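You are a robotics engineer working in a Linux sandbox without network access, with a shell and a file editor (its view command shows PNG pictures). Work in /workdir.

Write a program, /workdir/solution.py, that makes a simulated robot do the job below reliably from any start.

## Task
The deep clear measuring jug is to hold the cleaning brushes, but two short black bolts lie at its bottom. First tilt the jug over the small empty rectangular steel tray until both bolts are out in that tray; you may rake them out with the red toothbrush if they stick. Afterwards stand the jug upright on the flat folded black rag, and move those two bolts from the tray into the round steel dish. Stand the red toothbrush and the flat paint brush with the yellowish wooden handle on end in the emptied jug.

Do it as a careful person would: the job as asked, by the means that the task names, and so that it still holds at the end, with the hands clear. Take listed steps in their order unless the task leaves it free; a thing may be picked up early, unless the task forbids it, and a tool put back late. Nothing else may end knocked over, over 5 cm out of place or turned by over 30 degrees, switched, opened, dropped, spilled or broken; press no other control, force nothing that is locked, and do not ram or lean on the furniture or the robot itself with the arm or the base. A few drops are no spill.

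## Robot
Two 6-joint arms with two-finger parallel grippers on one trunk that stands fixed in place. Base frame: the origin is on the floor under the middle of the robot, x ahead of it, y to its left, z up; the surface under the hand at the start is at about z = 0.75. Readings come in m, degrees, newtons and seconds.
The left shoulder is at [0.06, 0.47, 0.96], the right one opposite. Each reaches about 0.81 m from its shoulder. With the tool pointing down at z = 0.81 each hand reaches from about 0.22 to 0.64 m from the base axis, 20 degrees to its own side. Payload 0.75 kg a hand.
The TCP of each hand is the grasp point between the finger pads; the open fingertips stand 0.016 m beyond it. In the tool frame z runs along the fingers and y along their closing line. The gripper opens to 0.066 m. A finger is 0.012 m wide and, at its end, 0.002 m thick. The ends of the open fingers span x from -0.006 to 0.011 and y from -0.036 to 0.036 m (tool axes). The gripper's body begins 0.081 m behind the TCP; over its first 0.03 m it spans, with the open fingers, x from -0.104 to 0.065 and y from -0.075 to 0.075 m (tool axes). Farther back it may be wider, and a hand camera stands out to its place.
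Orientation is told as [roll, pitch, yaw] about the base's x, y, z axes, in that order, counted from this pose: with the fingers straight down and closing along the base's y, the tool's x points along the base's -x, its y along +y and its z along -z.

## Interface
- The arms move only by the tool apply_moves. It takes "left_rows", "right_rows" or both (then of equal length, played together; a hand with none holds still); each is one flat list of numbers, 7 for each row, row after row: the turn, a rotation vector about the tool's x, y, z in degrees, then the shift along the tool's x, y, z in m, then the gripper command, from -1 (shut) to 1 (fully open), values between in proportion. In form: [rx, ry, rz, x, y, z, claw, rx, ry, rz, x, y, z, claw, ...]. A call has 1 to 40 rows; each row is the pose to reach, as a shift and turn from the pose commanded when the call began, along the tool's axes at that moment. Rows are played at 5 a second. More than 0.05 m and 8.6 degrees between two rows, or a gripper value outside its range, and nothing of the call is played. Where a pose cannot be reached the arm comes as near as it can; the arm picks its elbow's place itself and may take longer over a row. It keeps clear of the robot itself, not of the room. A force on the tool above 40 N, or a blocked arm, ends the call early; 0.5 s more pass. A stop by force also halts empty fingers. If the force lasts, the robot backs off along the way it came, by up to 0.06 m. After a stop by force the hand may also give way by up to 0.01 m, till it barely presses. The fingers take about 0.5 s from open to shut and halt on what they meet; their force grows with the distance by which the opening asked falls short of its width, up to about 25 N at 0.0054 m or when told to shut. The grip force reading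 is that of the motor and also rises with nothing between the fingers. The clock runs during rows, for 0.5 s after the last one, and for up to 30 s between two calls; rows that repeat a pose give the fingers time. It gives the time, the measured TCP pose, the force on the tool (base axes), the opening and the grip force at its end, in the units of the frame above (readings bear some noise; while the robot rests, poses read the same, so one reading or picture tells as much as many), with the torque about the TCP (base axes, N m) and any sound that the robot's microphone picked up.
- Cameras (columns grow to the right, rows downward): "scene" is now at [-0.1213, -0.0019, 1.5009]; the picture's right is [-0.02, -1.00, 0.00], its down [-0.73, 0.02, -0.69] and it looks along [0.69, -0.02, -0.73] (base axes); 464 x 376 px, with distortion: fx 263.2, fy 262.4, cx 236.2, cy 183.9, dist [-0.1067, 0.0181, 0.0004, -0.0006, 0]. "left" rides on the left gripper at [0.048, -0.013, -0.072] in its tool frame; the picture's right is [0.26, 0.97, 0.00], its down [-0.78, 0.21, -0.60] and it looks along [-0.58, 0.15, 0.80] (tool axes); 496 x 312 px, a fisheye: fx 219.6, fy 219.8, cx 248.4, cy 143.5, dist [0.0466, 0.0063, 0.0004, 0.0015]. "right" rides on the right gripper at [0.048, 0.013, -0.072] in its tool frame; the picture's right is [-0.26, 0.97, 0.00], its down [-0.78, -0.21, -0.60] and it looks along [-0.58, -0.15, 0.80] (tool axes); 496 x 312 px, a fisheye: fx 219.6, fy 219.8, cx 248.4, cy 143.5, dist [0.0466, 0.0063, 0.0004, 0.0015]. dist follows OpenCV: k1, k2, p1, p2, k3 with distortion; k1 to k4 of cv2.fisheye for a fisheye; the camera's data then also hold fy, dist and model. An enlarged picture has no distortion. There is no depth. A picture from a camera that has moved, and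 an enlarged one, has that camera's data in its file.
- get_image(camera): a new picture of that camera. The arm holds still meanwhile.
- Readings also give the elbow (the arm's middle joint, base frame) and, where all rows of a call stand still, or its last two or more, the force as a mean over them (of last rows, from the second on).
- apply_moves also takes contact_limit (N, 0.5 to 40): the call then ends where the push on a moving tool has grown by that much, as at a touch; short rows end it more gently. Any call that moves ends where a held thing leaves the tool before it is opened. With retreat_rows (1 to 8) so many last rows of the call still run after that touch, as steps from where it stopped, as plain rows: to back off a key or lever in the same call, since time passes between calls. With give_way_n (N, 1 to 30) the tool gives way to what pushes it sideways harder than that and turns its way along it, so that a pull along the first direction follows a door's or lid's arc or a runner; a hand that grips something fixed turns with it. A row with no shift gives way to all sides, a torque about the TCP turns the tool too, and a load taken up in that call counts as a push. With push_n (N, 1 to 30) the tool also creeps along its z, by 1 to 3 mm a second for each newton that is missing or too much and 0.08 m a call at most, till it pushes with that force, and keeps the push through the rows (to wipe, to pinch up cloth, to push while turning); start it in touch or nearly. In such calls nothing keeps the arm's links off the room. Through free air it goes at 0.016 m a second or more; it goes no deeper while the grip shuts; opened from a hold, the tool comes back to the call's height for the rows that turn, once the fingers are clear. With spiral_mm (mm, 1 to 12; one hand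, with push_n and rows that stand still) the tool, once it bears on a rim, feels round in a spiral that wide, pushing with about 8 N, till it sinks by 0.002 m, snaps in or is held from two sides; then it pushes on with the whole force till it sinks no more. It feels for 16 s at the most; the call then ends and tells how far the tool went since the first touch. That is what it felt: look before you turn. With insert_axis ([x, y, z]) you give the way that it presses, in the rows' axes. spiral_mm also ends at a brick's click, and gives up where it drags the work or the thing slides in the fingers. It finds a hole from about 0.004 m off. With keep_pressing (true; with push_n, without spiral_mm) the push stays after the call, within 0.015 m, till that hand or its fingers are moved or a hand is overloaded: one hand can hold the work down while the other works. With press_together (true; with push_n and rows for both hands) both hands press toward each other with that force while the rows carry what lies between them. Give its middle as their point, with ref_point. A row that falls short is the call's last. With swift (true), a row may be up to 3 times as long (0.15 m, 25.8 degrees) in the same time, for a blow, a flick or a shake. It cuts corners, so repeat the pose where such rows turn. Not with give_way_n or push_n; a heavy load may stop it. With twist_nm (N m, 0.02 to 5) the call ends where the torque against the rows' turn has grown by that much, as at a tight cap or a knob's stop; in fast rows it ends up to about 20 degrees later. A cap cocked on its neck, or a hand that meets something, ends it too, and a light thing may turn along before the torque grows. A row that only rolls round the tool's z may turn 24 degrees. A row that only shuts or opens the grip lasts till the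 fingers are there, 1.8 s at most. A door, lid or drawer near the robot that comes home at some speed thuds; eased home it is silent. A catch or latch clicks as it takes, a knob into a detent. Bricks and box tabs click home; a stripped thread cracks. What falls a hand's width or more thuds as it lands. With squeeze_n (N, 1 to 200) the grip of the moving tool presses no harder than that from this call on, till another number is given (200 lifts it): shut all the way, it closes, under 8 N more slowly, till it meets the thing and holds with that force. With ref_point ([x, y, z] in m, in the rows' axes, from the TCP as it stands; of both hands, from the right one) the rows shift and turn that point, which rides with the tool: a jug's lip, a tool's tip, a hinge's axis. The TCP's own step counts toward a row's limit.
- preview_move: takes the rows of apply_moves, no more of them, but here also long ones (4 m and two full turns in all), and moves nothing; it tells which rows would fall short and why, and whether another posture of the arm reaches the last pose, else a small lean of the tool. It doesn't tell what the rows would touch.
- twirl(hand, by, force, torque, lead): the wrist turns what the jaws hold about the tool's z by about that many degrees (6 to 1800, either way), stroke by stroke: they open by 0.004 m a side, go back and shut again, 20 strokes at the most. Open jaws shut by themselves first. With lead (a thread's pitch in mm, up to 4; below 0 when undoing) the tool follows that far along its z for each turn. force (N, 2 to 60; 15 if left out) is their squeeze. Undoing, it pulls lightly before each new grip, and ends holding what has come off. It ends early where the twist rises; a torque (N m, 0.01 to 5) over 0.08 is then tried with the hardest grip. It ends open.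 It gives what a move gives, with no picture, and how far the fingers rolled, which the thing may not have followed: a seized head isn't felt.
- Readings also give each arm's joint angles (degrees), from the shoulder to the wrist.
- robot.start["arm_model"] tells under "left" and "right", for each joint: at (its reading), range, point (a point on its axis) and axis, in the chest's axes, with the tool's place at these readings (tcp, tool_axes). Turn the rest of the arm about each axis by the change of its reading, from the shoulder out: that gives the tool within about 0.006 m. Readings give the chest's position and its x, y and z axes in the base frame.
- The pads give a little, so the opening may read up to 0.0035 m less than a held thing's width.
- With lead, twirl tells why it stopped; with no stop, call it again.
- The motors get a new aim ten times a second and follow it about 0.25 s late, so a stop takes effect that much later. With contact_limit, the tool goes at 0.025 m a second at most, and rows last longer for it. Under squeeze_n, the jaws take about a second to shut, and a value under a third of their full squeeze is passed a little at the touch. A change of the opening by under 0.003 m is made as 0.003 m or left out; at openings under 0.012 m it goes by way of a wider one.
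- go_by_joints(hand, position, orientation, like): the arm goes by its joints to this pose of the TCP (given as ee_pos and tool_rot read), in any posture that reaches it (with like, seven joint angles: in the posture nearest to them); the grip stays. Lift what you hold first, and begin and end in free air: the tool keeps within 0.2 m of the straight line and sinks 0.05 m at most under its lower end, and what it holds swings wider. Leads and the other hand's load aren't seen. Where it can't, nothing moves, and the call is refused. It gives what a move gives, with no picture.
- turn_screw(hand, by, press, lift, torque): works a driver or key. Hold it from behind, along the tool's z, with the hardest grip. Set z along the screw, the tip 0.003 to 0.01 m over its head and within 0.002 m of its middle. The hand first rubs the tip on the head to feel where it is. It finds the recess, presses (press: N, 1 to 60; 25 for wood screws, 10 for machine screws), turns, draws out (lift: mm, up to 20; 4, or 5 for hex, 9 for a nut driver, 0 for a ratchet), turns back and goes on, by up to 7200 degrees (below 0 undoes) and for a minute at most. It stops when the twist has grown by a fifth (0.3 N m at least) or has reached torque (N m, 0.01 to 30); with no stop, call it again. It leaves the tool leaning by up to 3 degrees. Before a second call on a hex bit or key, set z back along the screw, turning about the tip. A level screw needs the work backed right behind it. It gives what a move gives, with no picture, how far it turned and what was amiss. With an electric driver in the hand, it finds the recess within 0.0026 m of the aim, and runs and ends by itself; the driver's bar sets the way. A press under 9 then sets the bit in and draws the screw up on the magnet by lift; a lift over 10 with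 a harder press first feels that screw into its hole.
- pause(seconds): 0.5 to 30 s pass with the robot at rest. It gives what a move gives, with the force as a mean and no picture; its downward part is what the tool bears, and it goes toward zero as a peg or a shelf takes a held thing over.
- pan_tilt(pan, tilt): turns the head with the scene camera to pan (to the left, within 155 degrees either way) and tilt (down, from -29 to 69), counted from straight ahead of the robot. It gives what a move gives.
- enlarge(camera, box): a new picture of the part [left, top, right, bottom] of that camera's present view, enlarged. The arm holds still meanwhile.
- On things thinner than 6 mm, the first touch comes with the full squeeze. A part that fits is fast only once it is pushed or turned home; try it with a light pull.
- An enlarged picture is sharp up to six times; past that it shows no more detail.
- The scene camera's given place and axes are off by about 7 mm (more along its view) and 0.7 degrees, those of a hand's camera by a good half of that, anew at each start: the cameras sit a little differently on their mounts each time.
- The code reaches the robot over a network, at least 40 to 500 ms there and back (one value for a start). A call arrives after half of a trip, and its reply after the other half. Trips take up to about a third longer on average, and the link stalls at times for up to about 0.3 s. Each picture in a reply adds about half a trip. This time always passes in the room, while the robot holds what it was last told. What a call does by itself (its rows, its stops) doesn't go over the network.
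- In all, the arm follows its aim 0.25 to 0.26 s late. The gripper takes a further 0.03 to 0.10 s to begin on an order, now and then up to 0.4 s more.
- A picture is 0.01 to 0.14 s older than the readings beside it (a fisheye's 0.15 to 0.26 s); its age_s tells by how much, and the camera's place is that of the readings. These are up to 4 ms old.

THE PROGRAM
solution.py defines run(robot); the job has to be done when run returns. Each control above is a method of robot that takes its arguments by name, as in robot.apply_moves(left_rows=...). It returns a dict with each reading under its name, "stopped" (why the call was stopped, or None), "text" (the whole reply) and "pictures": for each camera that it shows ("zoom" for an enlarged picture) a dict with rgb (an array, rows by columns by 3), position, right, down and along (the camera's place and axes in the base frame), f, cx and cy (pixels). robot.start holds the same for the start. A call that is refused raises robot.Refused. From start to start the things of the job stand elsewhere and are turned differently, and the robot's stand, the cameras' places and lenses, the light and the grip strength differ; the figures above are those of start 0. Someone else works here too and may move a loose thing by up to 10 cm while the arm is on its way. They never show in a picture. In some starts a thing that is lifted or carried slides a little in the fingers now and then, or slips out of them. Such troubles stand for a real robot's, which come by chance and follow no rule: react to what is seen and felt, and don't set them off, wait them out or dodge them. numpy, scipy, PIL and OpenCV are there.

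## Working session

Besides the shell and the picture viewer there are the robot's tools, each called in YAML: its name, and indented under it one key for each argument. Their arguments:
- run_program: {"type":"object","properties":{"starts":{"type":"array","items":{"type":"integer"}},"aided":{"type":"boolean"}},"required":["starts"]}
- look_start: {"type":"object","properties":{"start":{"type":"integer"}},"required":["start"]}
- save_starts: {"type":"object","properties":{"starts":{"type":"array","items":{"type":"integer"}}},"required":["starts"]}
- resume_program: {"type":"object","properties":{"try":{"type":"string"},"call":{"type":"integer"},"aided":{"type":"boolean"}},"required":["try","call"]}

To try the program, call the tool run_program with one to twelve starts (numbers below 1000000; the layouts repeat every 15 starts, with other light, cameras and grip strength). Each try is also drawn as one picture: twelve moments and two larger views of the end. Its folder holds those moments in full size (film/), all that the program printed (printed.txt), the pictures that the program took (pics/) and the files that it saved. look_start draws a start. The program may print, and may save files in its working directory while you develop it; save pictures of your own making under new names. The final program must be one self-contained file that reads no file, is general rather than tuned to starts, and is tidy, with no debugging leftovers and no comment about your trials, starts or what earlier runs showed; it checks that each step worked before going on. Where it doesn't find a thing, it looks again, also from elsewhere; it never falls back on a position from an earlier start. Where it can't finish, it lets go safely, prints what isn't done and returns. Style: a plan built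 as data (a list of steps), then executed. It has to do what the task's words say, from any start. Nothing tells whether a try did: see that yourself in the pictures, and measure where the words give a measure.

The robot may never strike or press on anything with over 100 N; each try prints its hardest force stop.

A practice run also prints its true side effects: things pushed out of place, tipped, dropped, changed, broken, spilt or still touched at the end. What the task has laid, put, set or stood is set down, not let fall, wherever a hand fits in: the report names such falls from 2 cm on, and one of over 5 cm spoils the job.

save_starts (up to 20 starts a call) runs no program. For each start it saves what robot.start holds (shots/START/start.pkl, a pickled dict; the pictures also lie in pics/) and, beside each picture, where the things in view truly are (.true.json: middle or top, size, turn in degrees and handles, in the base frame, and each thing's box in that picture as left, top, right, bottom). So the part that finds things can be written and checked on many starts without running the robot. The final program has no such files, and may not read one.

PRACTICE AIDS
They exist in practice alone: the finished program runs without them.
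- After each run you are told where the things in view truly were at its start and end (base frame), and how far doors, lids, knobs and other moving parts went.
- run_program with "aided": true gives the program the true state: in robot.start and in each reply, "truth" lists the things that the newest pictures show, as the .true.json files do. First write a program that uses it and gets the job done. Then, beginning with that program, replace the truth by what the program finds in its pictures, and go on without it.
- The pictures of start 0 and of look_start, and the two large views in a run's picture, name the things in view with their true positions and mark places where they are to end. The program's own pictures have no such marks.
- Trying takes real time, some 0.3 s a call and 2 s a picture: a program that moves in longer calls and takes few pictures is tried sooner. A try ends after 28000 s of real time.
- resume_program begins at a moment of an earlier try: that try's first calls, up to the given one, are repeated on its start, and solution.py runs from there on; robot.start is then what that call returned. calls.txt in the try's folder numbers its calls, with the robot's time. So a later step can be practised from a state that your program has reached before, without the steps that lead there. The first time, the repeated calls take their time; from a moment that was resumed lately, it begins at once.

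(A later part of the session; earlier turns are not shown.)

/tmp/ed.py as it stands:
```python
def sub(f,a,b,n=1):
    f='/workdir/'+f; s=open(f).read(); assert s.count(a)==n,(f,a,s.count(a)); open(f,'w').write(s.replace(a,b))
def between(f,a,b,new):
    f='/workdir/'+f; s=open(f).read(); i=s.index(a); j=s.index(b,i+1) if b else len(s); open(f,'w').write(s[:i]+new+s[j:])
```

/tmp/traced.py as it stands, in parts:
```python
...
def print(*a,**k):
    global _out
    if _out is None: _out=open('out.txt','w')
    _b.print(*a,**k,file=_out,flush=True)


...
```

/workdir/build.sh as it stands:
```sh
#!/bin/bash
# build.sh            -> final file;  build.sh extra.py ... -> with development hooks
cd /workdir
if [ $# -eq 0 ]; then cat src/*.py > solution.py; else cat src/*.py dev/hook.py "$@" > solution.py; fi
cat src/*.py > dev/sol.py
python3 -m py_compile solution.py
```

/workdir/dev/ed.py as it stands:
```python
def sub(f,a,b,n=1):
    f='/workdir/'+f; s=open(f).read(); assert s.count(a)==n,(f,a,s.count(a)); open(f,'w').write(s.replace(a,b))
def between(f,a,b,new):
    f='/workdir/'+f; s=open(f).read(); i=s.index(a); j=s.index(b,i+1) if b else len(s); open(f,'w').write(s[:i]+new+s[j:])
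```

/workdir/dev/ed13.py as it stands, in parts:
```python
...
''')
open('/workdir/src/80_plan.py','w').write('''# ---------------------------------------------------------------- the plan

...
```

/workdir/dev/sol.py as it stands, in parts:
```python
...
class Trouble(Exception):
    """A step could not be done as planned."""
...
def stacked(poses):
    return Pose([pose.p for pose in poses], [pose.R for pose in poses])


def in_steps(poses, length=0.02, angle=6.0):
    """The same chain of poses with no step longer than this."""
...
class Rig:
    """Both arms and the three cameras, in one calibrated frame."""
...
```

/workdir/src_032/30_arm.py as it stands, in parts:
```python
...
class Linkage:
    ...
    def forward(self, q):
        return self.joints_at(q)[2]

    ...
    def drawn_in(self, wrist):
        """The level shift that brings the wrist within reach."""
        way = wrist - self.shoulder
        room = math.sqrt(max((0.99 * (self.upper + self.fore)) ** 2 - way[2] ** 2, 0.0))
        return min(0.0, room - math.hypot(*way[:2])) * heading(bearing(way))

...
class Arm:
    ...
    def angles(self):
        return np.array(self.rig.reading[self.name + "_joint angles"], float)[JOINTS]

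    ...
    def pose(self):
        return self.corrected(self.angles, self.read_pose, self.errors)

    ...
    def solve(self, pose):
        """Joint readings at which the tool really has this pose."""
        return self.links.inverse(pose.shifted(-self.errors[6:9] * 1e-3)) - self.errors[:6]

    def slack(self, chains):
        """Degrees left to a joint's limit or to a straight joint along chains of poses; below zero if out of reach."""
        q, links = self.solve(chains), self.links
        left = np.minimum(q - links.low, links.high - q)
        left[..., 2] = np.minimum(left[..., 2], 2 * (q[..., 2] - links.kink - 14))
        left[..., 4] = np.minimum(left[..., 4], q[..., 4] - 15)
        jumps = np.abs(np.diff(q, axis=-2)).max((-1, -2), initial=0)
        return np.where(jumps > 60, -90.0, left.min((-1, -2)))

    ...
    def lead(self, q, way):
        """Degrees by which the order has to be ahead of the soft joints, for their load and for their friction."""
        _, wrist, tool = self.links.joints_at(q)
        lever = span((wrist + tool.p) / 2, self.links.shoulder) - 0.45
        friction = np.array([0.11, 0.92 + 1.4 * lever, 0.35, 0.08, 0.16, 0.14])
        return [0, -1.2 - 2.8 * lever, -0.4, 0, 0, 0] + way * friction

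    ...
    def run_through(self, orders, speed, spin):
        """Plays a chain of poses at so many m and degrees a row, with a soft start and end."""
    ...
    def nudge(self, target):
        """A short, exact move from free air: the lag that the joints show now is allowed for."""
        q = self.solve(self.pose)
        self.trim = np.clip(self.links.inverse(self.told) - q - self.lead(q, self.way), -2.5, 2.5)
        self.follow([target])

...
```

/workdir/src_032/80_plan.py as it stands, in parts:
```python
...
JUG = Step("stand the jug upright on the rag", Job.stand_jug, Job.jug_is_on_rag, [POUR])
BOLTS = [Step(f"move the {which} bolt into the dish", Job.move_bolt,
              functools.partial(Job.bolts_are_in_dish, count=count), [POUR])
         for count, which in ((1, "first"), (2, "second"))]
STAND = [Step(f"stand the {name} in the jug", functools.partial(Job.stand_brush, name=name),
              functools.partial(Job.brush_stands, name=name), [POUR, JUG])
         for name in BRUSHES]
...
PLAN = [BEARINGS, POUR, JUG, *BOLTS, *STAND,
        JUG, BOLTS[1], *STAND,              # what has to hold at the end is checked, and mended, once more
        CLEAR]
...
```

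```bash
cd /workdir && grep -c "" runs/03[12]_*/printed.txt | wc -l; grep -l "passed its limit" runs/*/printed.txt; grep -h "While" runs/02[67]_*/printed.txt runs/03[1-4]_*/printed.txt | cut -c1-150 | sort | uniq -c | sort -rn | head -30
cat > dev/forces.py <<'EOF'
import re,glob,numpy as np
rows=[]
for f in sorted(glob.glob('/workdir/runs/02[6-9]_*/out.txt')+glob.glob('/workdir/runs/03*_*/out.txt')):
    for l in open(f):
        m=re.match(r'\s+#(\d+) t=\S+ (\w) n=(\d+) p=\[(.*?)\] z=\[(.*?)\] q=\[(.*?)\] w=(\S+) gf=\S+ F=\[(.*?)\]',l)
        if m:
            p=np.array(m[4].split(),float); q=np.array(m[6].split(),float); F=np.array(m[8].split(','),float)
            rows.append((f.split('/')[3],int(m[1]),m[2],p,q,F))
b=np.array([r[4][2]-11.2 for r in rows]); Fm=np.array([np.linalg.norm(r[5]) for r in rows])
for lo,hi in ((0,15),(15,20),(20,25),(25,30),(30,35),(35,40),(40,50),(50,70),(70,180)):
    k=(b>=lo)&(b<hi)
    if k.any(): print(lo,hi,k.sum(),np.percentile(Fm[k],[50,90,99,100]).round(1))
for i in np.argsort(-Fm)[:25]: r=rows[i]; print(r[0],r[1],r[2],r[3],r[4],r[5],Fm[i].round(1))
EOF
python3 dev/forces.py
```

```text
24
runs/019_start0/printed.txt
runs/019_start2/printed.txt
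runs/032_start212/printed.txt
runs/035_start212/printed.txt
runs/036_start212/printed.txt
      9 While trying to stand the paint brush in the jug: the paint brush cannot be found.
      9 While trying to stand the paint brush in the jug: no hand can take the paint brush where it lies.
      6 While trying to take the hands clear: the left hand cannot reach [0.29 0.01 1.08].
      6 While trying to calibrate and find all things: the left hand cannot reach [0.29 0.01 1.08].
      2 While trying to stand the toothbrush in the jug: the right arm was stopped: stopped in row 6 (right hand): the held thing left the tool; the commanded
      2 While trying to stand the paint brush in the jug: the left arm was stopped: stopped in row 5 (left hand): the held thing left the tool; the commanded 
      2 While trying to stand the paint brush in the jug: the fingers missed the paint brush.
      1 While trying to stand the toothbrush in the jug: the right arm was stopped: stopped in row 5 (right hand): the held thing left the tool; the commanded
      1 While trying to stand the toothbrush in the jug: the left arm was stopped: stopped in row 6 (left hand): the held thing left the tool; the commanded p
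      1 While trying to stand the toothbrush in the jug: the left arm was stopped: stopped in row 5 (left hand): the held thing left the tool; the commanded p
      1 While trying to stand the toothbrush in the jug: no hand can take the toothbrush where it has to go.
      1 While trying to stand the paint brush in the jug: the right hand cannot reach [ 0.37 -0.08  0.96].
      1 While trying to stand the paint brush in the jug: the right arm was stopped: stopped in row 7 (right hand): the held thing left the tool; the commande
      1 While trying to stand the paint brush in the jug: the right arm fell short of its aim.
      1 While trying to stand the paint brush in the jug: the left arm was stopped: stopped in row 9 (left hand): the held thing left the tool; the commanded 
      1 While trying to stand the paint brush in the jug: the left arm was stopped: stopped in row 11 (left hand): the held thing left the tool; the commanded
      1 While trying to stand the paint brush in the jug: no hand can take the paint brush where it has to go.
      1 While trying to move the second bolt into the dish: the right arm was stopped: stopped in row 6 (right hand): the force on the tool passed its limit a
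      1 While trying to move the second bolt into the dish: the right arm was stopped: stopped in row 3 (right hand): the force on the tool passed its limit a
      1 While trying to move the second bolt into the dish: the right arm was stopped: stopped in row 14 (right hand): the held thing left the tool; the comma
      1 While trying to move the second bolt into the dish: the fingers missed the bolt.
      1 While trying to move the first bolt into the dish: the right arm was stopped: stopped in row 7 (right hand): the held thing left the tool; the command
      1 While trying to move the first bolt into the dish: the right arm was stopped: stopped in row 5 (right hand): the held thing left the tool; the command
      1 While trying to move the first bolt into the dish: the right arm was stopped: stopped in row 1 (right hand): the held thing left the tool; the command
      1 While trying to move the first bolt into the dish: the fingers missed the bolt.
20 25 15 [31.  35.  35.5 35.5]
25 30 59 [29.3 35.4 38.9 39. ]
30 35 126 [25.2 30.9 36.  36.2]
35 40 191 [23.4 31.7 35.3 36.5]
40 50 361 [19.8 29.5 33.3 34.5]
50 70 1439 [17.1 24.2 28.2 32.1]
70 180 3692 [11.4 18.3 21.7 28.8]
034_start205 195 r [ 0.739 -0.282  0.839] [15. 60. 41.  2. 42. -8.] [37.3 10.2 -5.4] 39.0
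031_start70 295 r [0.35  0.119 1.076] [ 63.  39.  37.   4.  64. 164.] [18.  32.4 11.5] 38.8
026_start56 257 l [0.584 0.017 0.957] [ 36.  50.  39.  17.  54. 149.] [ 31.2 -21.1   2.9] 37.8
026_start56 180 l [0.583 0.017 0.957] [ 36.  50.  40.  17.  54. 149.] [ 30.2 -20.9   3. ] 36.8
034_start205 159 r [ 0.723 -0.259  0.799] [18. 60. 49.  0. 34. -6.] [34.1 11.4 -6.5] 36.5
026_start58 144 r [ 0.707 -0.192  0.842] [24. 61. 38. -2. 47.  2.] [33.2 14.4 -4.6] 36.5
026_start58 143 r [ 0.703 -0.193  0.836] [24. 61. 39. -2. 47.  2.] [32.7 14.5 -5.3] 36.2
026_start50 175 r [ 0.654 -0.061  0.843] [ 38.  60.  46. -29.  32.  37.] [27.5 22.1 -7.9] 36.2
034_start212 196 r [ 0.713 -0.184  0.794] [ 19.  65.  46.  35.  27. -41.] [ 33.1   8.9 -11.3] 36.1
026_start53 172 r [ 0.714 -0.173  0.843] [25. 60. 43. -6. 34.  9.] [-32.  -15.4   1.9] 35.6
031_start70 298 r [0.352 0.122 1.066] [ 63.  42.  34.   4.  65. 165.] [-15.7 -29.2 -12.8] 35.5
026_start49 262 r [ 0.347 -0.074  0.791] [  50.   62.   45.   10.  103. -158.] [23.1 26.1 -6.7] 35.5
026_start50 176 r [ 0.652 -0.064  0.839] [ 38.  60.  48. -30.  31.  38.] [25.8 23.2 -6.5] 35.3
034_start205 197 r [ 0.742 -0.279  0.808] [16. 63. 41.  2. 38. -9.] [-33.9  -9.    3.7] 35.3
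031_start79 267 r [ 0.34  -0.079  0.776] [  50.   61.   50.   10.   98. -158.] [22.9 25.6 -8. ] 35.3
026_start49 272 r [ 0.37  -0.076  0.82 ] [  48.   62.   38.   10.  108. -159.] [-24.2 -25.4   1.6] 35.1
031_start79 155 r [ 0.59  -0.034  0.986] [ 36.  49.  36.  15.  58. 117.] [-27.1 -21.4  -6.4] 35.1
026_start56 184 l [0.641 0.076 0.96 ] [ 30.  53.  34.  14.  55. 154.] [-30.1  16.8  -5.3] 34.9
031_start79 268 r [ 0.341 -0.079  0.779] [  50.   60.   50.   10.   98. -158.] [22.  25.3 -8.6] 34.6
031_start69 245 l [ 0.361 -0.036  1.078] [ 45.  39.  42.  46.  86. 109.] [ 23.  -24.8   7.3] 34.6
026_start53 138 r [ 0.69  -0.199  0.837] [24. 55. 52. -4. 36.  6.] [31.1 14.3 -4.5] 34.5
028_start109 285 r [ 0.341 -0.081  0.774] [  50.   60.   51.   10.   97. -158.] [22.8 24.6 -7.9] 34.5
028_start109 290 r [ 0.369 -0.077  0.823] [  48.   61.   39.   10.  107. -158.] [-23.8 -24.9  -0.1] 34.4
030_start7 160 l [ 0.357 -0.054  0.818] [ 48.  64.  39.  41.  80. -97.] [-23.5  24.9   2.8] 34.4
026_start58 142 r [ 0.709 -0.191  0.845] [24. 61. 37. -2. 47.  2.] [-31.6 -13.3   1.2] 34.3
```

```bash
cd /workdir && python3 - <<'EOF'
import sys; sys.path.insert(0,'dev')
from ed import sub, between
between('src/30_arm.py','    def follow(self','    def nudge(self','''    def stopped_by_friction(self):
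        """With the elbow nearly straight, the friction of the joints alone can read as too much force."""
        return "force" in (self.rig.reading["stopped"] or "") and self.angles[2] - self.links.kink < 45

    def follow(self, poses, speed=0.012, spin=5.0, resumes=2):
        """Moves the tool through the poses. A joint's slack is taken up before it turns round."""
        chain = in_steps([self.pose, *poses])
        joints, orders = self.solve(stacked(chain)), []
        if joints[-1, 2] + self.errors[2] < self.links.kink + 3:
            raise Trouble(f"the {self.name} hand cannot reach {chain[-1].p.round(2)}")
        for ends in zip(joints, joints[1:]):
            self.way = np.clip(self.way + (ends[1] - ends[0]) / 0.06, -1, 1)
            orders += [self.links.forward(q + self.lead(q, self.way) + self.trim) for q in ends]
        try:
            self.run_through(orders, speed, spin)
        except Trouble:
            if not (resumes and self.stopped_by_friction()):
                raise
            reached = np.argmin([distance + angle / 300 for distance, angle in map(self.pose.gap, chain[:-1])])
            self.follow(chain[reached + 1:], speed / 2, spin / 2, resumes - 1)

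''')
EOF
cat > dev/inject.py <<'EOF'

# ---- development: provoke early stops while the arm is stretched
import random as _rnd
_rnd.seed(1)
_call4=Rig.call
def _call5(self,control,**a):
    if control=='apply_moves':
        h='left' if 'left_rows' in a else 'right'; arm=self.arms[h]; rows=np.reshape(a[h+'_rows'],(-1,7))
        if arm.angles[2]-arm.links.kink<42 and np.abs(rows[:,3:6]).max()>0.002 and _rnd.random()<0.5:
            r=_call4(self,control,contact_limit=2.0,**a)
            if r['stopped']:
                print('   INJECTED',r['stopped'])
                if 'held thing' not in r['stopped']:
                    r['stopped']='the force on the tool passed its limit (injected)'; self.reading.update(r)
            return r
    return _call4(self,control,**a)
Rig.call=_call5
EOF
./build.sh dev/dbg.py dev/inject.py && python3 dev/lint.py
```

```text
twice ['sure_bolts', 'brush_likeness', 'find_standing', 'calibrate', 'run']
2109 lines
1999 229 print(f"  #{_logged.n} t={r['clock']} {h[0]} n={len(a.get(h+'_rows',[]))//7} p={P.p.round(4)} z={P.R[:,2].round(2)} q={arm.angles.round()} w={r[h+'_gripper_width']} gf={r[h+'_finger_force']} F={r[h+'_ft_force']}",
2000 150 *[l for l in r['text'].split('\n') if not l.startswith(('left_','right_','chest','head','clock','left joints','right joints'))])
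2012 176 print('shifts',shifts,'\nhead',out[0].round(2),'\nright',out[1]['right'].round(2),'\nleft',out[1]['left'].round(2),'\nsupport',out[2],'cpu',round(_time.process_time()-t,1))
2028 141 old=_logged.tag; _logged.tag=name+''.join(' '+x for x in a if isinstance(x,str))+''.join(' '+x.name for x in a if isinstance(x,Hold))
2041 222 for _c,_s in((Bench,'finds_again locate take_stock count_bolts finds_bolt_again stray_bolts sees_standing'),(Hands,'check_hold show_brush take bring put fetch let_go'),(Job,'recover pour stand_jug move_bolt stand_brush')):
2053 231 p,s=_fs(v,name,jug); print('   standing',name,len(v),round(float(s),2),'foot',((p([BRUSHES[name][1],0,0.0045])-jug.p)*1e3).round(),'lean',round(math.degrees(math.acos(-p.R[2,0]))),'toward',round(bearing(-p.R[:,0]))); return p,s
2057 200 if _JOB: j=_JOB[0]; h=j.hands.hold; _LOG[-1]['things']={n:(p.p,p.R) for n,p in j.things.items()}; _LOG[-1]['hold']=h and (h.arm.name,h.name,h.grasp.pose.p,h.grasp.pose.R,h.arm.pose.p,h.arm.pose.R)
2070 137 print('END clock',_JOB[0].rig.reading['clock'],'calls',_logged.n,'pictures',len(_LOG),'cpu',round(_time.process_time())); _save()
2071 140 _out.close(); _b.print(*[l for l in open('out.txt').read().split('\n') if l.startswith(('While','Not done','The ','END'))],sep='\n')
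2080 132 P=h.arm.pose@h.grasp.pose.inverse(); print('      truly',t['centre'],t['yaw'],'tilt',t.get('tilt'),'believed',_P(P))
2085 130 r=_holds(self,name); print('   holds',name,len(r),[(round(float(m),1),h.arm.name[0],h.grasp.cost) for m,h in r[:3]]); return r
2090 175 if len(places)==1 and _logged.tag.startswith('show'): print('   shown',name,r[:,0].round(2),'line',places[0].round(3),'lean',round(math.degrees(math.acos(-axes[0][2,0]))))
```

run_program:
  starts: [212,70,49]
  aided: true

```text
start 212: the program ran to its end; ended at 1076 s after 451 calls; force stops 1, the hardest at 40 N; side effects: none; picture: runs/037_start212/film.png
truly, at the start (base frame, m): measuring jug middle [0.45, -0.115, 0.822], turned -90.0 degrees; small steel tray middle [0.43, -0.38, 0.766], turned -90.0 degrees; folded dark rag middle [0.362, 0.16, 0.757], turned 18.0 degrees; steel parts dish middle [0.713, -0.179, 0.771], turned -47.0 degrees; old toothbrush middle [0.34, -0.192, 0.757], turned -90.0 degrees; parts brush middle [0.28, -0.257, 0.754], turned -90.0 degrees
truly, at the end (base frame, m): measuring jug middle [0.421, 0.166, 0.827], turned -62.0 degrees; small steel tray middle [0.43, -0.38, 0.766], turned -90.0 degrees; folded dark rag middle [0.362, 0.161, 0.757], turned 18.0 degrees; short bolt middle [0.69, -0.187, 0.769], turned -150.0 degrees; steel parts dish middle [0.713, -0.179, 0.771], turned -47.0 degrees; short bolt middle [0.71, -0.186, 0.769], turned -113.0 degrees; old toothbrush middle [0.396, 0.146, 0.84], turned 60.0 degrees; parts brush middle [0.442, 0.2, 0.832], turned -149.0 degrees; green cloth middle [0.437, -0.606, 0.762], its own corners [[0.346, -0.63, 0.751], [0.424, -0.682, 0.751], [0.491, -0.572, 0.751], [0.333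, -0.575, 0.751]], 46% lying open; red screwdriver middle [0.527, 0.63, 0.77], turned -32.0 degrees; unwashed fork leg middle [0.283, -0.938, 0.772], turned -90.0 degrees; ratchet handle middle [0.579, 0.722, 0.804], turned -165.0 degrees; club hammer middle [0.662, 0.707, 0.789], turned -163.0 degrees
truly, parts that move: blow gun trigger turns from 0 (shut) to 20 (open) degrees: -0 at the start, -0 to -0 on the way, -0 at the end
While trying to move the first bolt into the dish: the right arm was stopped: the force on the tool passed its limit (injected).
While trying to move the first bolt into the dish: the right arm was stopped: stopped in row 5 (right hand): the force on the tool passed its limit at 40 N (the readings are from after the stop); the commanded pose is now the measured one.
While trying to move the first bolt into the dish: the right arm was stopped: the force on the tool passed its limit (injected).
While trying to move the first bolt into the dish: the right arm was stopped: the force on the tool passed its limit (injected).
While trying to move the first bolt into the dish: the right arm was stopped: the force on the tool passed its limit (injected).
While trying to move the first bolt into the dish: the right arm was stopped: the force on the tool passed its limit (injected).
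While trying to stand the toothbrush in the jug: the right arm was stopped: the force on the tool passed its limit (injected).
Not done: move the first bolt into the dish.
END clock 1075.8 calls 451 pictures 180 cpu 355

start 70: the program ran to its end; ended at 1166 s after 523 calls; force stops 3, the hardest at 40 N; side effects: none; picture: runs/037_start70/film.png
truly, at the start (base frame, m): measuring jug middle [0.45, -0.115, 0.822], turned -90.0 degrees; small steel tray middle [0.43, -0.38, 0.766], turned -90.0 degrees; folded dark rag middle [0.336, 0.141, 0.757], turned -75.0 degrees; short bolt middle [0.45, -0.093, 0.759], turned -90.0 degrees; steel parts dish middle [0.744, -0.264, 0.771], turned -90.0 degrees; short bolt middle [0.45, -0.133, 0.759], turned -90.0 degrees; old toothbrush middle [0.292, -0.106, 0.757], turned -146.0 degrees; parts brush middle [0.28, -0.257, 0.754], turned -90.0 degrees; 14 mm socket middle [0.573, 0.568, 0.769], turned -90.0 degrees; red screwdriver middle [0.527, 0.63, 0.77], turned -32.0 degrees; club hammer middle [0.662, 0.707, 0.789], turned -163.0 degrees; blue pliers middle [0.623, 0.642, 0.764], turned 16.0 degrees; fork leg middle [0.625, 0.296, 0.772], turned -103.0 degrees; ratchet handle middle [0.579, 0.722, 0.804], turned -165.0 degrees; blue pliers handle middle [0.6, 0.657, 0.763], turned to 0.0 degrees (shut 0.0, open 30.0); T-handle socket wrench middle [0.638, 0.627, 0.765], turned -149.0 degrees
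truly, at the end (base frame, m): measuring jug middle [0.354, 0.078, 0.827], turned -60.0 degrees; small steel tray middle [0.431, -0.38, 0.766], turned -90.0 degrees; folded dark rag middle [0.336, 0.141, 0.757], turned -75.0 degrees; short bolt middle [0.725, -0.26, 0.769], turned -151.0 degrees; steel parts dish middle [0.744, -0.264, 0.771], turned -90.0 degrees; short bolt middle [0.734, -0.274, 0.769], turned 36.0 degrees; old toothbrush middle [0.381, 0.107, 0.84], turned -152.0 degrees; parts brush middle [0.327, 0.097, 0.834], turned -128.0 degrees; green cloth middle [0.437, -0.606, 0.762], its own corners [[0.346, -0.63, 0.751], [0.424, -0.682, 0.751], [0.491, -0.572, 0.751], [0.333, -0.575, 0.751]], 46% lying open; red screwdriver middle [0.527, 0.63, 0.77], turned -32.0 degrees; unwashed fork leg middle [0.283, -0.938, 0.772], turned -90.0 degrees; ratchet handle middle [0.579, 0.722, 0.804], turned -165.0 degrees
truly, parts that move: blue pliers handle turns from 0 (shut) to 30 (open) degrees: 0 at the start, 0 to 0 on the way, 0 at the end; blow gun trigger turns from 0 (shut) to 20 (open) degrees: -0 at the start, -0 to -0 on the way, -0 at the end
While trying to move the first bolt into the dish: the right arm was stopped: the force on the tool passed its limit (injected).
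While trying to move the first bolt into the dish: the right arm was stopped: stopped in row 5 (right hand): the force on the tool passed its limit at 40 N (the readings are from after the stop); the commanded pose is now the measured one.
While trying to move the first bolt into the dish: the right arm was stopped: the force on the tool passed its limit (injected).
While trying to move the first bolt into the dish: the right arm was stopped: the force on the tool passed its limit (injected).
While trying to move the first bolt into the dish: the right arm was stopped: the force on the tool passed its limit (injected).
While trying to move the first bolt into the dish: the right arm was stopped: the force on the tool passed its limit (injected).
While trying to move the second bolt into the dish: the right arm was stopped: the force on the tool passed its limit (injected).
While trying to stand the toothbrush in the jug: the right arm was stopped: the force on the tool passed its limit (injected).
Not done: move the first bolt into the dish.
END clock 1166.0 calls 523 pictures 212 cpu 378

start 49: the program ran to its end; ended at 1165 s after 424 calls; force stops 0; side effects: none; picture: runs/037_start49/film.png
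truly, at the start (base frame, m): measuring jug middle [0.45, -0.015, 0.822], turned -90.0 degrees; small steel tray middle [0.43, -0.28, 0.766], turned -90.0 degrees; folded dark rag middle [0.36, 0.291, 0.757], turned -129.0 degrees; steel parts dish middle [0.631, -0.071, 0.771], turned 11.0 degrees; old toothbrush middle [0.291, 0.008, 0.757], turned 141.0 degrees; parts brush middle [0.279, -0.106, 0.754], turned -155.0 degrees
truly, at the end (base frame, m): measuring jug middle [0.329, 0.235, 0.827], turned -49.0 degrees; small steel tray middle [0.429, -0.28, 0.766], turned -90.0 degrees; folded dark rag middle [0.36, 0.291, 0.757], turned -129.0 degrees; short bolt middle [0.616, -0.076, 0.769], turned -135.0 degrees; steel parts dish middle [0.631, -0.071, 0.771], turned 11.0 degrees; short bolt middle [0.649, -0.089, 0.769], turned -123.0 degrees; old toothbrush middle [0.306, 0.21, 0.84], turned 74.0 degrees; parts brush middle [0.346, 0.274, 0.833], turned -134.0 degrees; unwashed fork leg middle [0.283, -0.838, 0.772], turned -90.0 degrees; green cloth middle [0.437, -0.506, 0.762], its own corners [[0.346, -0.53, 0.751], [0.424, -0.582, 0.751], [0.491, -0.472, 0.751], [0.333, -0.475, 0.751]], 46% lying open; red screwdriver middle [0.527, 0.73, 0.77], turned -32.0 degrees; fork inner tube middle [0.372, -0.89, 0.762], turned 0.0 degrees; fork inner tube middle [0.412, -0.89, 0.762], turned 0.0 degrees
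truly, parts that move: blow gun trigger turns from 0 (shut) to 20 (open) degrees: -0 at the start, -0 to -0 on the way, -0 at the end
While trying to move the second bolt into the dish: the right arm was stopped: the force on the tool passed its limit (injected).
While trying to stand the toothbrush in the jug: the right arm was stopped: the force on the tool passed its limit (injected).
While trying to stand the toothbrush in the jug: the right arm was stopped: the force on the tool passed its limit (injected).
While trying to stand the toothbrush in the jug: the right arm was stopped: the force on the tool passed its limit (injected).
While trying to stand the toothbrush in the jug: the right arm was stopped: the force on the tool passed its limit (injected).
The job is done.
END clock 1165.0 calls 424 pictures 160 cpu 408
```

```bash
cd /workdir && for r in 037_start212 037_start70; do echo == $r; grep -n -B4 -A3 "'stopped in row [0-9]* (right hand): the force" runs/$r/out.txt | cut -c1-210; grep -n -B5 -A3 " stopped in row [0-9]* (right hand): the force on the tool passed its limit at 40" runs/$r/out.txt | sed 's/right joints allow.*//; s/the commanded pose is now the measured one//; s/(the readings are from after the stop)//' | cut -c1-260; done | head -80
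```

```text
== 037_start212
243-> locate dish
244-  #194 t=475.2 r n=19 p=[ 0.681 -0.147  0.988] z=[ 0.56  0.4  -0.72] q=[ 25.  51.  33.  12.  52. 157.] w=0.0658 gf=0.0 F=[-25.1, -11.8, -7.8] stopped in row 1 (right hand): the force on the tool changed by as much as was asked; the commanded pose now lies 
245-   INJECTED stopped in row 1 (right hand): the force on the tool changed by as much as was asked; the commanded pose now lies on the row's line, as far along as the tool got
246-  #195 t=476.3 r n=36 p=[ 0.683 -0.146  0.984] z=[ 0.56  0.4  -0.72] q=[ 25.  51.  34.  12.  51. 157.] w=0.0658 gf=0.0 F=[22.1, 9.4, 5.9] stopped in row 1 (right hand): the force on the tool changed by as much as was asked; the commanded pose now lies on t
247-   INJECTED stopped in row 1 (right hand): the force on the tool changed by as much as was asked; the commanded pose now lies on the row's line, as far along as the tool got
248:  #196 t=478.1 r n=40 p=[ 0.68  -0.147  0.995] z=[ 0.57  0.4  -0.71] q=[ 25.  50.  35.  12.  51. 157.] w=0.0658 gf=0.0 F=[-32.6, -14.2, -7.1] stops so far: 1, the hardest at 40 N stopped in row 5 (right hand): the force on the tool passed its limit at 40 N
249:While trying to move the first bolt into the dish: the right arm was stopped: stopped in row 5 (right hand): the force on the tool passed its limit at 40 N ; .
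250-> recover
251-> let_go
252-  #197 t=479.5 r n=19 p=[ 0.681 -0.147  0.993] z=[ 0.57  0.41 -0.72] q=[ 25.  50.  35.  13.  51. 156.] w=0.0658 gf=0.0 F=[24.7, 10.6, 6.4] stops so far: 1, the hardest at 40 N stopped in row 1 (right hand): the force on the tool changed by as much as was a
== 037_start70
221-> locate dish
222-  #180 t=376.5 r n=20 p=[ 0.723 -0.221  0.98 ] z=[ 0.61  0.29 -0.74] q=[ 20.  51.  35.   2.  51. 160.] w=0.0655 gf=0.1 F=[-30.6, -11.9, -7.7] stopped in row 1 (right hand): the force on the tool changed by as much as was asked; the commanded pose now lies 
223-   INJECTED stopped in row 1 (right hand): the force on the tool changed by as much as was asked; the commanded pose now lies on the row's line, as far along as the tool got
224-  #181 t=377.7 r n=37 p=[ 0.724 -0.221  0.98 ] z=[ 0.61  0.29 -0.73] q=[ 20.  51.  34.   2.  51. 160.] w=0.0655 gf=0.2 F=[-3.7, -2.1, -0.6] stopped in row 1 (right hand): the force on the tool changed by as much as was asked; the commanded pose now lies on
225-   INJECTED stopped in row 1 (right hand): the force on the tool changed by as much as was asked; the commanded pose now lies on the row's line, as far along as the tool got
226:  #182 t=379.3 r n=40 p=[ 0.723 -0.22   0.988] z=[ 0.62  0.3  -0.73] q=[ 20.  50.  35.   2.  51. 160.] w=0.0655 gf=0.0 F=[-6.5, -1.9, 0.6] stops so far: 1, the hardest at 40 N stopped in row 5 (right hand): the force on the tool passed its limit at 40 N ; 
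227:While trying to move the first bolt into the dish: the right arm was stopped: stopped in row 5 (right hand): the force on the tool passed its limit at 40 N ; .
228-> recover
229-> let_go
230-  #183 t=380.5 r n=20 p=[ 0.724 -0.22   0.988] z=[ 0.62  0.3  -0.72] q=[ 20.  50.  35.   2.  51. 160.] w=0.0655 gf=0.0 F=[19.5, 7.2, 5.6] stops so far: 1, the hardest at 40 N stopped in row 1 (right hand): the force on the tool changed by as much as was as
231-   INJECTED stopped in row 1 (right hand): the force on the tool changed by as much as was asked; the commanded pose now lies on the row's line, as far along as the tool got
232:  #184 t=381.8 r n=37 p=[ 0.723 -0.222  0.999] z=[ 0.63  0.3  -0.71] q=[ 20.  49.  36.   2.  50. 160.] w=0.0655 gf=0.1 F=[3.7, 0.7, 5.7] stops so far: 2, the hardest at 40 N stopped in row 4 (right hand): the force on the tool passed its limit at 40 N ; 
233-  #185 t=390.5 r n=40 p=[ 0.48  -0.421  1.015] z=[ 0.18  0.08 -0.98] q=[ 6.  5. 94.  0. 70. 87.] w=0.0655 gf=0.2 F=[17.3, 3.2, 3.5] stops so far: 2, the hardest at 40 N
234-  #186 t=397.4 r n=31 p=[ 0.257 -0.629  1.099] z=[ 0.02  0.01 -1.  ] q=[-39. -21. 104.  -2.  96.  -5.] w=0.0655 gf=0.0 F=[2.5, -0.8, -8.6] stops so far: 2, the hardest at 40 N
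235-> take_stock
--
408-  #296 t=615.2 r n=27 p=[ 0.741 -0.28   0.857] z=[ 0.57  0.21 -0.8 ] q=[16. 59. 41.  1. 43. -8.] w=0.0052 gf=32.8 F=[-33.8, -9.0, 0.6] stops so far: 2, the hardest at 40 N
409-> check_hold
410-> finds_again dish
411-   spot dish 2 (0.748,-0.259,0.750 yaw 0 tilt 0) 0.9
412-  #299 t=618.7 r n=4 p=[ 0.742 -0.281  0.843] z=[ 0.56  0.2  -0.81] q=[16. 61. 39.  0. 43. -8.] w=0.0052 gf=33.1 F=[-32.9, -10.7, 1.1] stops so far: 2, the hardest at 40 N
413:  #300 t=620.8 r n=5 p=[ 0.739 -0.28   0.837] z=[ 0.55  0.19 -0.81] q=[16. 61. 40.  0. 43. -8.] w=0.0052 gf=33.3 F=[10.4, 2.9, 1.2] stops so far: 3, the hardest at 40 N stopped in row 5 (right hand): the force on the tool passed its limit at 40 N ; 
414-  #301 t=622.0 r n=6 p=[ 0.739 -0.28   0.837] z=[ 0.55  0.19 -0.81] q=[16. 61. 40.  0. 43. -8.] w=0.0052 gf=33.3 F=[8.8, 2.9, 1.3] stops so far: 3, the hardest at 40 N stopped in row 3 (right hand): the force on the tool changed by as much as was asked; th
415-   INJECTED stopped in row 3 (right hand): the force on the tool changed by as much as was asked; the commanded pose now lies on the row's line, as far along as the tool got
416-  #302 t=623.0 r n=8 p=[ 0.739 -0.281  0.835] z=[ 0.55  0.19 -0.81] q=[16. 61. 41.  0. 42. -8.] w=0.0052 gf=32.8 F=[-10.6, -2.1, -1.6] stops so far: 3, the hardest at 40 N stopped in row 2 (right hand): the force on the tool changed by as much as was asked
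```

```bash
cd /workdir && cat dev/reg2.py && export OMP_NUM_THREADS=1 OPENBLAS_NUM_THREADS=1 && ./build.sh && cd dev && (time (python3 reg2.py 0 1 2 3 4 5 6 7 > /tmp/reg_a1.txt & python3 reg2.py 8 9 10 11 12 13 14 > /tmp/reg_a2.txt; wait)) 2>&1 | tail -3; cat /tmp/reg_a1.txt /tmp/reg_a2.txt | cut -c1-250
```

```text
from p3 import *
for s in map(int,sys.argv[1:]):
    th=layout(s); home=th['jug'].p; out=[]
    out.append(tryplan(th,'jug',pouring_ways(th['tray'],125),home)[0])
    r,j,_=tryplan(th,'jug',rag_ways(th['rag']),home); out.append(r); th['jug']=j or th['jug']
    th['bolt']=th['tray']@lying(0.03,0.02,40*s,0.002); out.append(tryplan(th,'bolt',basin_ways('dish',th['dish']),home)[0]); del th['bolt']
    for b in BRUSHES:
        r,p,_=tryplan(th,b,jug_ways(th['jug'],b),home); out.append(r); th[b]=p or th[b]
    print(s,out,flush=True)
real	4m17.025s
user	7m58.715s
sys	0m9.362s
0 ['direct m3.4', 'direct m3.5', 'direct m3.3', 'direct m3.5', 'detour(c0.7) m3.5']
1 ['direct m3.4', 'detour(c0.0) m3.8', 'direct m3.2', 'detour(c0.0) m3.8', 'direct m3.5']
2 ['direct m3.4', 'direct m3.6', 'direct m3.1', 'direct m3.5', 'direct m2.7']
3 ['direct m3.4', 'detour(c0.0) m3.8', 'direct m3.4', 'direct m3.8', 'detour(c2.6) m3.8']
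4 ['direct m3.4', 'direct m3.5', 'direct m3.5', 'direct m2.4', 'detour(c0.2) m3.5']
5 ['direct m3.4', 'detour(c0.0) m3.6', 'direct m3.3', 'detour(c2.0) m3.8', 'detour(c0.2) m3.8']
6 ['direct m3.4', 'detour(c0.0) m3.8', 'direct m3.0', 'direct m3.3', 'detour(c0.0) m3.8']
7 ['direct m3.4', 'direct m3.2', 'direct m3.1', 'direct m3.1', 'direct m3.0']
8 ['direct m3.4', 'direct m3.8', 'direct m3.2', 'direct m3.5', 'detour(c2.6) m3.5']
9 ['direct m3.4', 'direct m4.0', 'direct m3.2', 'direct m3.5', 'direct m3.0']
10 ['direct m3.4', 'direct m3.8', 'direct m3.2', 'detour(c2.0) m3.6', 'direct m2.9']
11 ['direct m3.3', 'direct m3.9', 'detour(c0.3) m3.4', 'direct m3.5', 'detour(c0.2) m3.7']
12 ['direct m3.4', 'direct m3.9', 'direct m3.6', 'direct m3.6', 'direct m3.2']
13 ['direct m3.4', 'direct m3.7', 'direct m3.1', 'direct m3.2', 'direct m2.7']
14 ['direct m3.4', 'direct m3.7', 'direct m3.2', 'direct m3.3', 'direct m2.6']
```

```bash
cd /workdir && python3 - <<'EOF'
import sys; sys.path.insert(0,'dev')
from ed import sub, between
sub('src/30_arm.py','''        left[..., 2] = np.minimum(left[..., 2], 2 * (q[..., 2] - links.kink - 14))''','''        left[..., 2] = np.minimum(left[..., 2], 0.9 * (q[..., 2] - links.kink - 12))''')
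sub('src/30_arm.py','''        """The level shift that brings the wrist within reach."""''','''        """The level shift that brings the wrist within easy reach."""''')
sub('src/30_arm.py','(0.99 * (self.upper + self.fore))','(0.965 * (self.upper + self.fore))')
sub('src/80_plan.py','''        JUG, BOLTS[1], *STAND,              # what''','''        JUG, *BOLTS, *STAND,                # what''')
EOF
export OMP_NUM_THREADS=1 OPENBLAS_NUM_THREADS=1 && ./build.sh && cd dev && cat p3.py && (time (python3 reg2.py 0 1 2 3 4 5 6 7 > /tmp/reg_b1.txt & python3 reg2.py 8 9 10 11 12 13 14 > /tmp/reg_b2.txt; wait)) 2>&1 | tail -3; cat /tmp/reg_b1.txt /tmp/reg_b2.txt | cut -c1-250
```

```text
from p2 import *
import sol
def tryplan(th,name,ways,home):
    t0=time.time(); room=Room([(n,p) for n,p in th.items() if n!=name]); out='direct'; th=dict(th)
    for k in range(2):
        starts=rated_holds(arms,name,from_above([(th[name],0)]),room,shape=bare)
        if not starts: return 'NOSTART',None,time.time()-t0
        h,m=best_hold(starts,ways,room)
        if m>2.3 or k: break
        d=best_detour(starts,rated_holds(arms,name,ways,room,max(0,m-1.0)),spare_ways(name,home,room),room)
        if not d: break
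        th[name]=d[1][-1]; out=f'detour(c{d[0].grasp.cost:.1f})'
    if not h: return 'NOFINISH '+out,None,time.time()-t0
    w,f=best_way([h],ways,room)
    return f'{out} m{m:.1f}',w[-1],time.time()-t0
def free_spot(th,name,p):
    room=Room([(n,q) for n,q in th.items() if n!=name and n!='rag']); pts=p(SOLIDS[name])
    return room.clearance(pts)>0.003 and pts[:,0].min()>0.215 and not any(rests_on(n,th[n],p.p) for n in('tray','dish','jug') if n!=name)
if __name__=='__main__':
  rng=np.random.default_rng(int(sys.argv[1]))
  for it in range(int(sys.argv[2])):
    s=rng.integers(15); th=layout(s); home=th['jug'].p
    r,th['jug'],t=tryplan(th,'jug',rag_ways(th['rag']),home)
    for k in range(4):
        b=list(BRUSHES)[k%2]
        while True:
            if k<2: p=lying(*(th['jug'].p[:2]+rng.uniform(0.05,0.18)*heading(rng.uniform(0,360))[:2]),rng.uniform(0,360))
            else: p=lying(rng.uniform(0.25,0.55),rng.uniform(-0.3,0.2),rng.uniform(0,360))
            if free_spot(th,b,p): break
        t2=dict(th); t2[b]=p
        r,_,t=tryplan(t2,b,jug_ways(th['jug'],b),home)
        print(s,b[:5],p.p[:2],round(p.yaw),'jug',th['jug'].p[:2],round(th['jug'].yaw),r,f'{t:.0f}s',flush=True)
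real	4m27.995s
user	8m19.920s
sys	0m9.661s
0 ['direct m3.4', 'direct m3.5', 'direct m3.3', 'direct m3.5', 'detour(c0.7) m3.5']
1 ['direct m3.4', 'detour(c0.0) m3.8', 'direct m3.2', 'detour(c0.0) m3.8', 'direct m3.5']
2 ['direct m3.4', 'direct m3.6', 'direct m3.1', 'direct m3.5', 'direct m2.7']
3 ['direct m3.4', 'detour(c0.0) m3.8', 'direct m3.4', 'direct m3.8', 'detour(c2.6) m3.8']
4 ['direct m3.4', 'direct m3.5', 'direct m3.5', 'direct m2.4', 'detour(c0.2) m3.5']
5 ['direct m3.4', 'detour(c0.0) m3.6', 'direct m3.3', 'detour(c2.0) m3.8', 'detour(c0.2) m3.8']
6 ['direct m3.4', 'detour(c0.0) m3.8', 'direct m3.0', 'direct m3.3', 'detour(c0.0) m3.8']
7 ['direct m3.4', 'direct m3.2', 'direct m3.1', 'direct m3.1', 'direct m3.0']
8 ['direct m3.4', 'direct m3.8', 'direct m3.2', 'direct m3.5', 'detour(c2.6) m3.5']
9 ['direct m3.4', 'direct m4.0', 'direct m3.2', 'direct m3.5', 'direct m3.0']
10 ['direct m3.4', 'direct m3.8', 'direct m3.2', 'detour(c2.0) m3.6', 'direct m2.8']
11 ['direct m3.3', 'direct m3.9', 'detour(c0.3) m3.4', 'direct m3.5', 'detour(c0.2) m3.7']
12 ['direct m3.4', 'direct m3.9', 'direct m3.6', 'direct m3.5', 'direct m3.2']
13 ['direct m3.4', 'direct m3.7', 'direct m3.1', 'direct m3.2', 'direct m2.7']
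14 ['direct m3.4', 'direct m3.7', 'direct m3.2', 'direct m3.3', 'direct m2.6']
```

```bash
cd /workdir && ./build.sh dev/dbg.py
```

```text
(no output)
```

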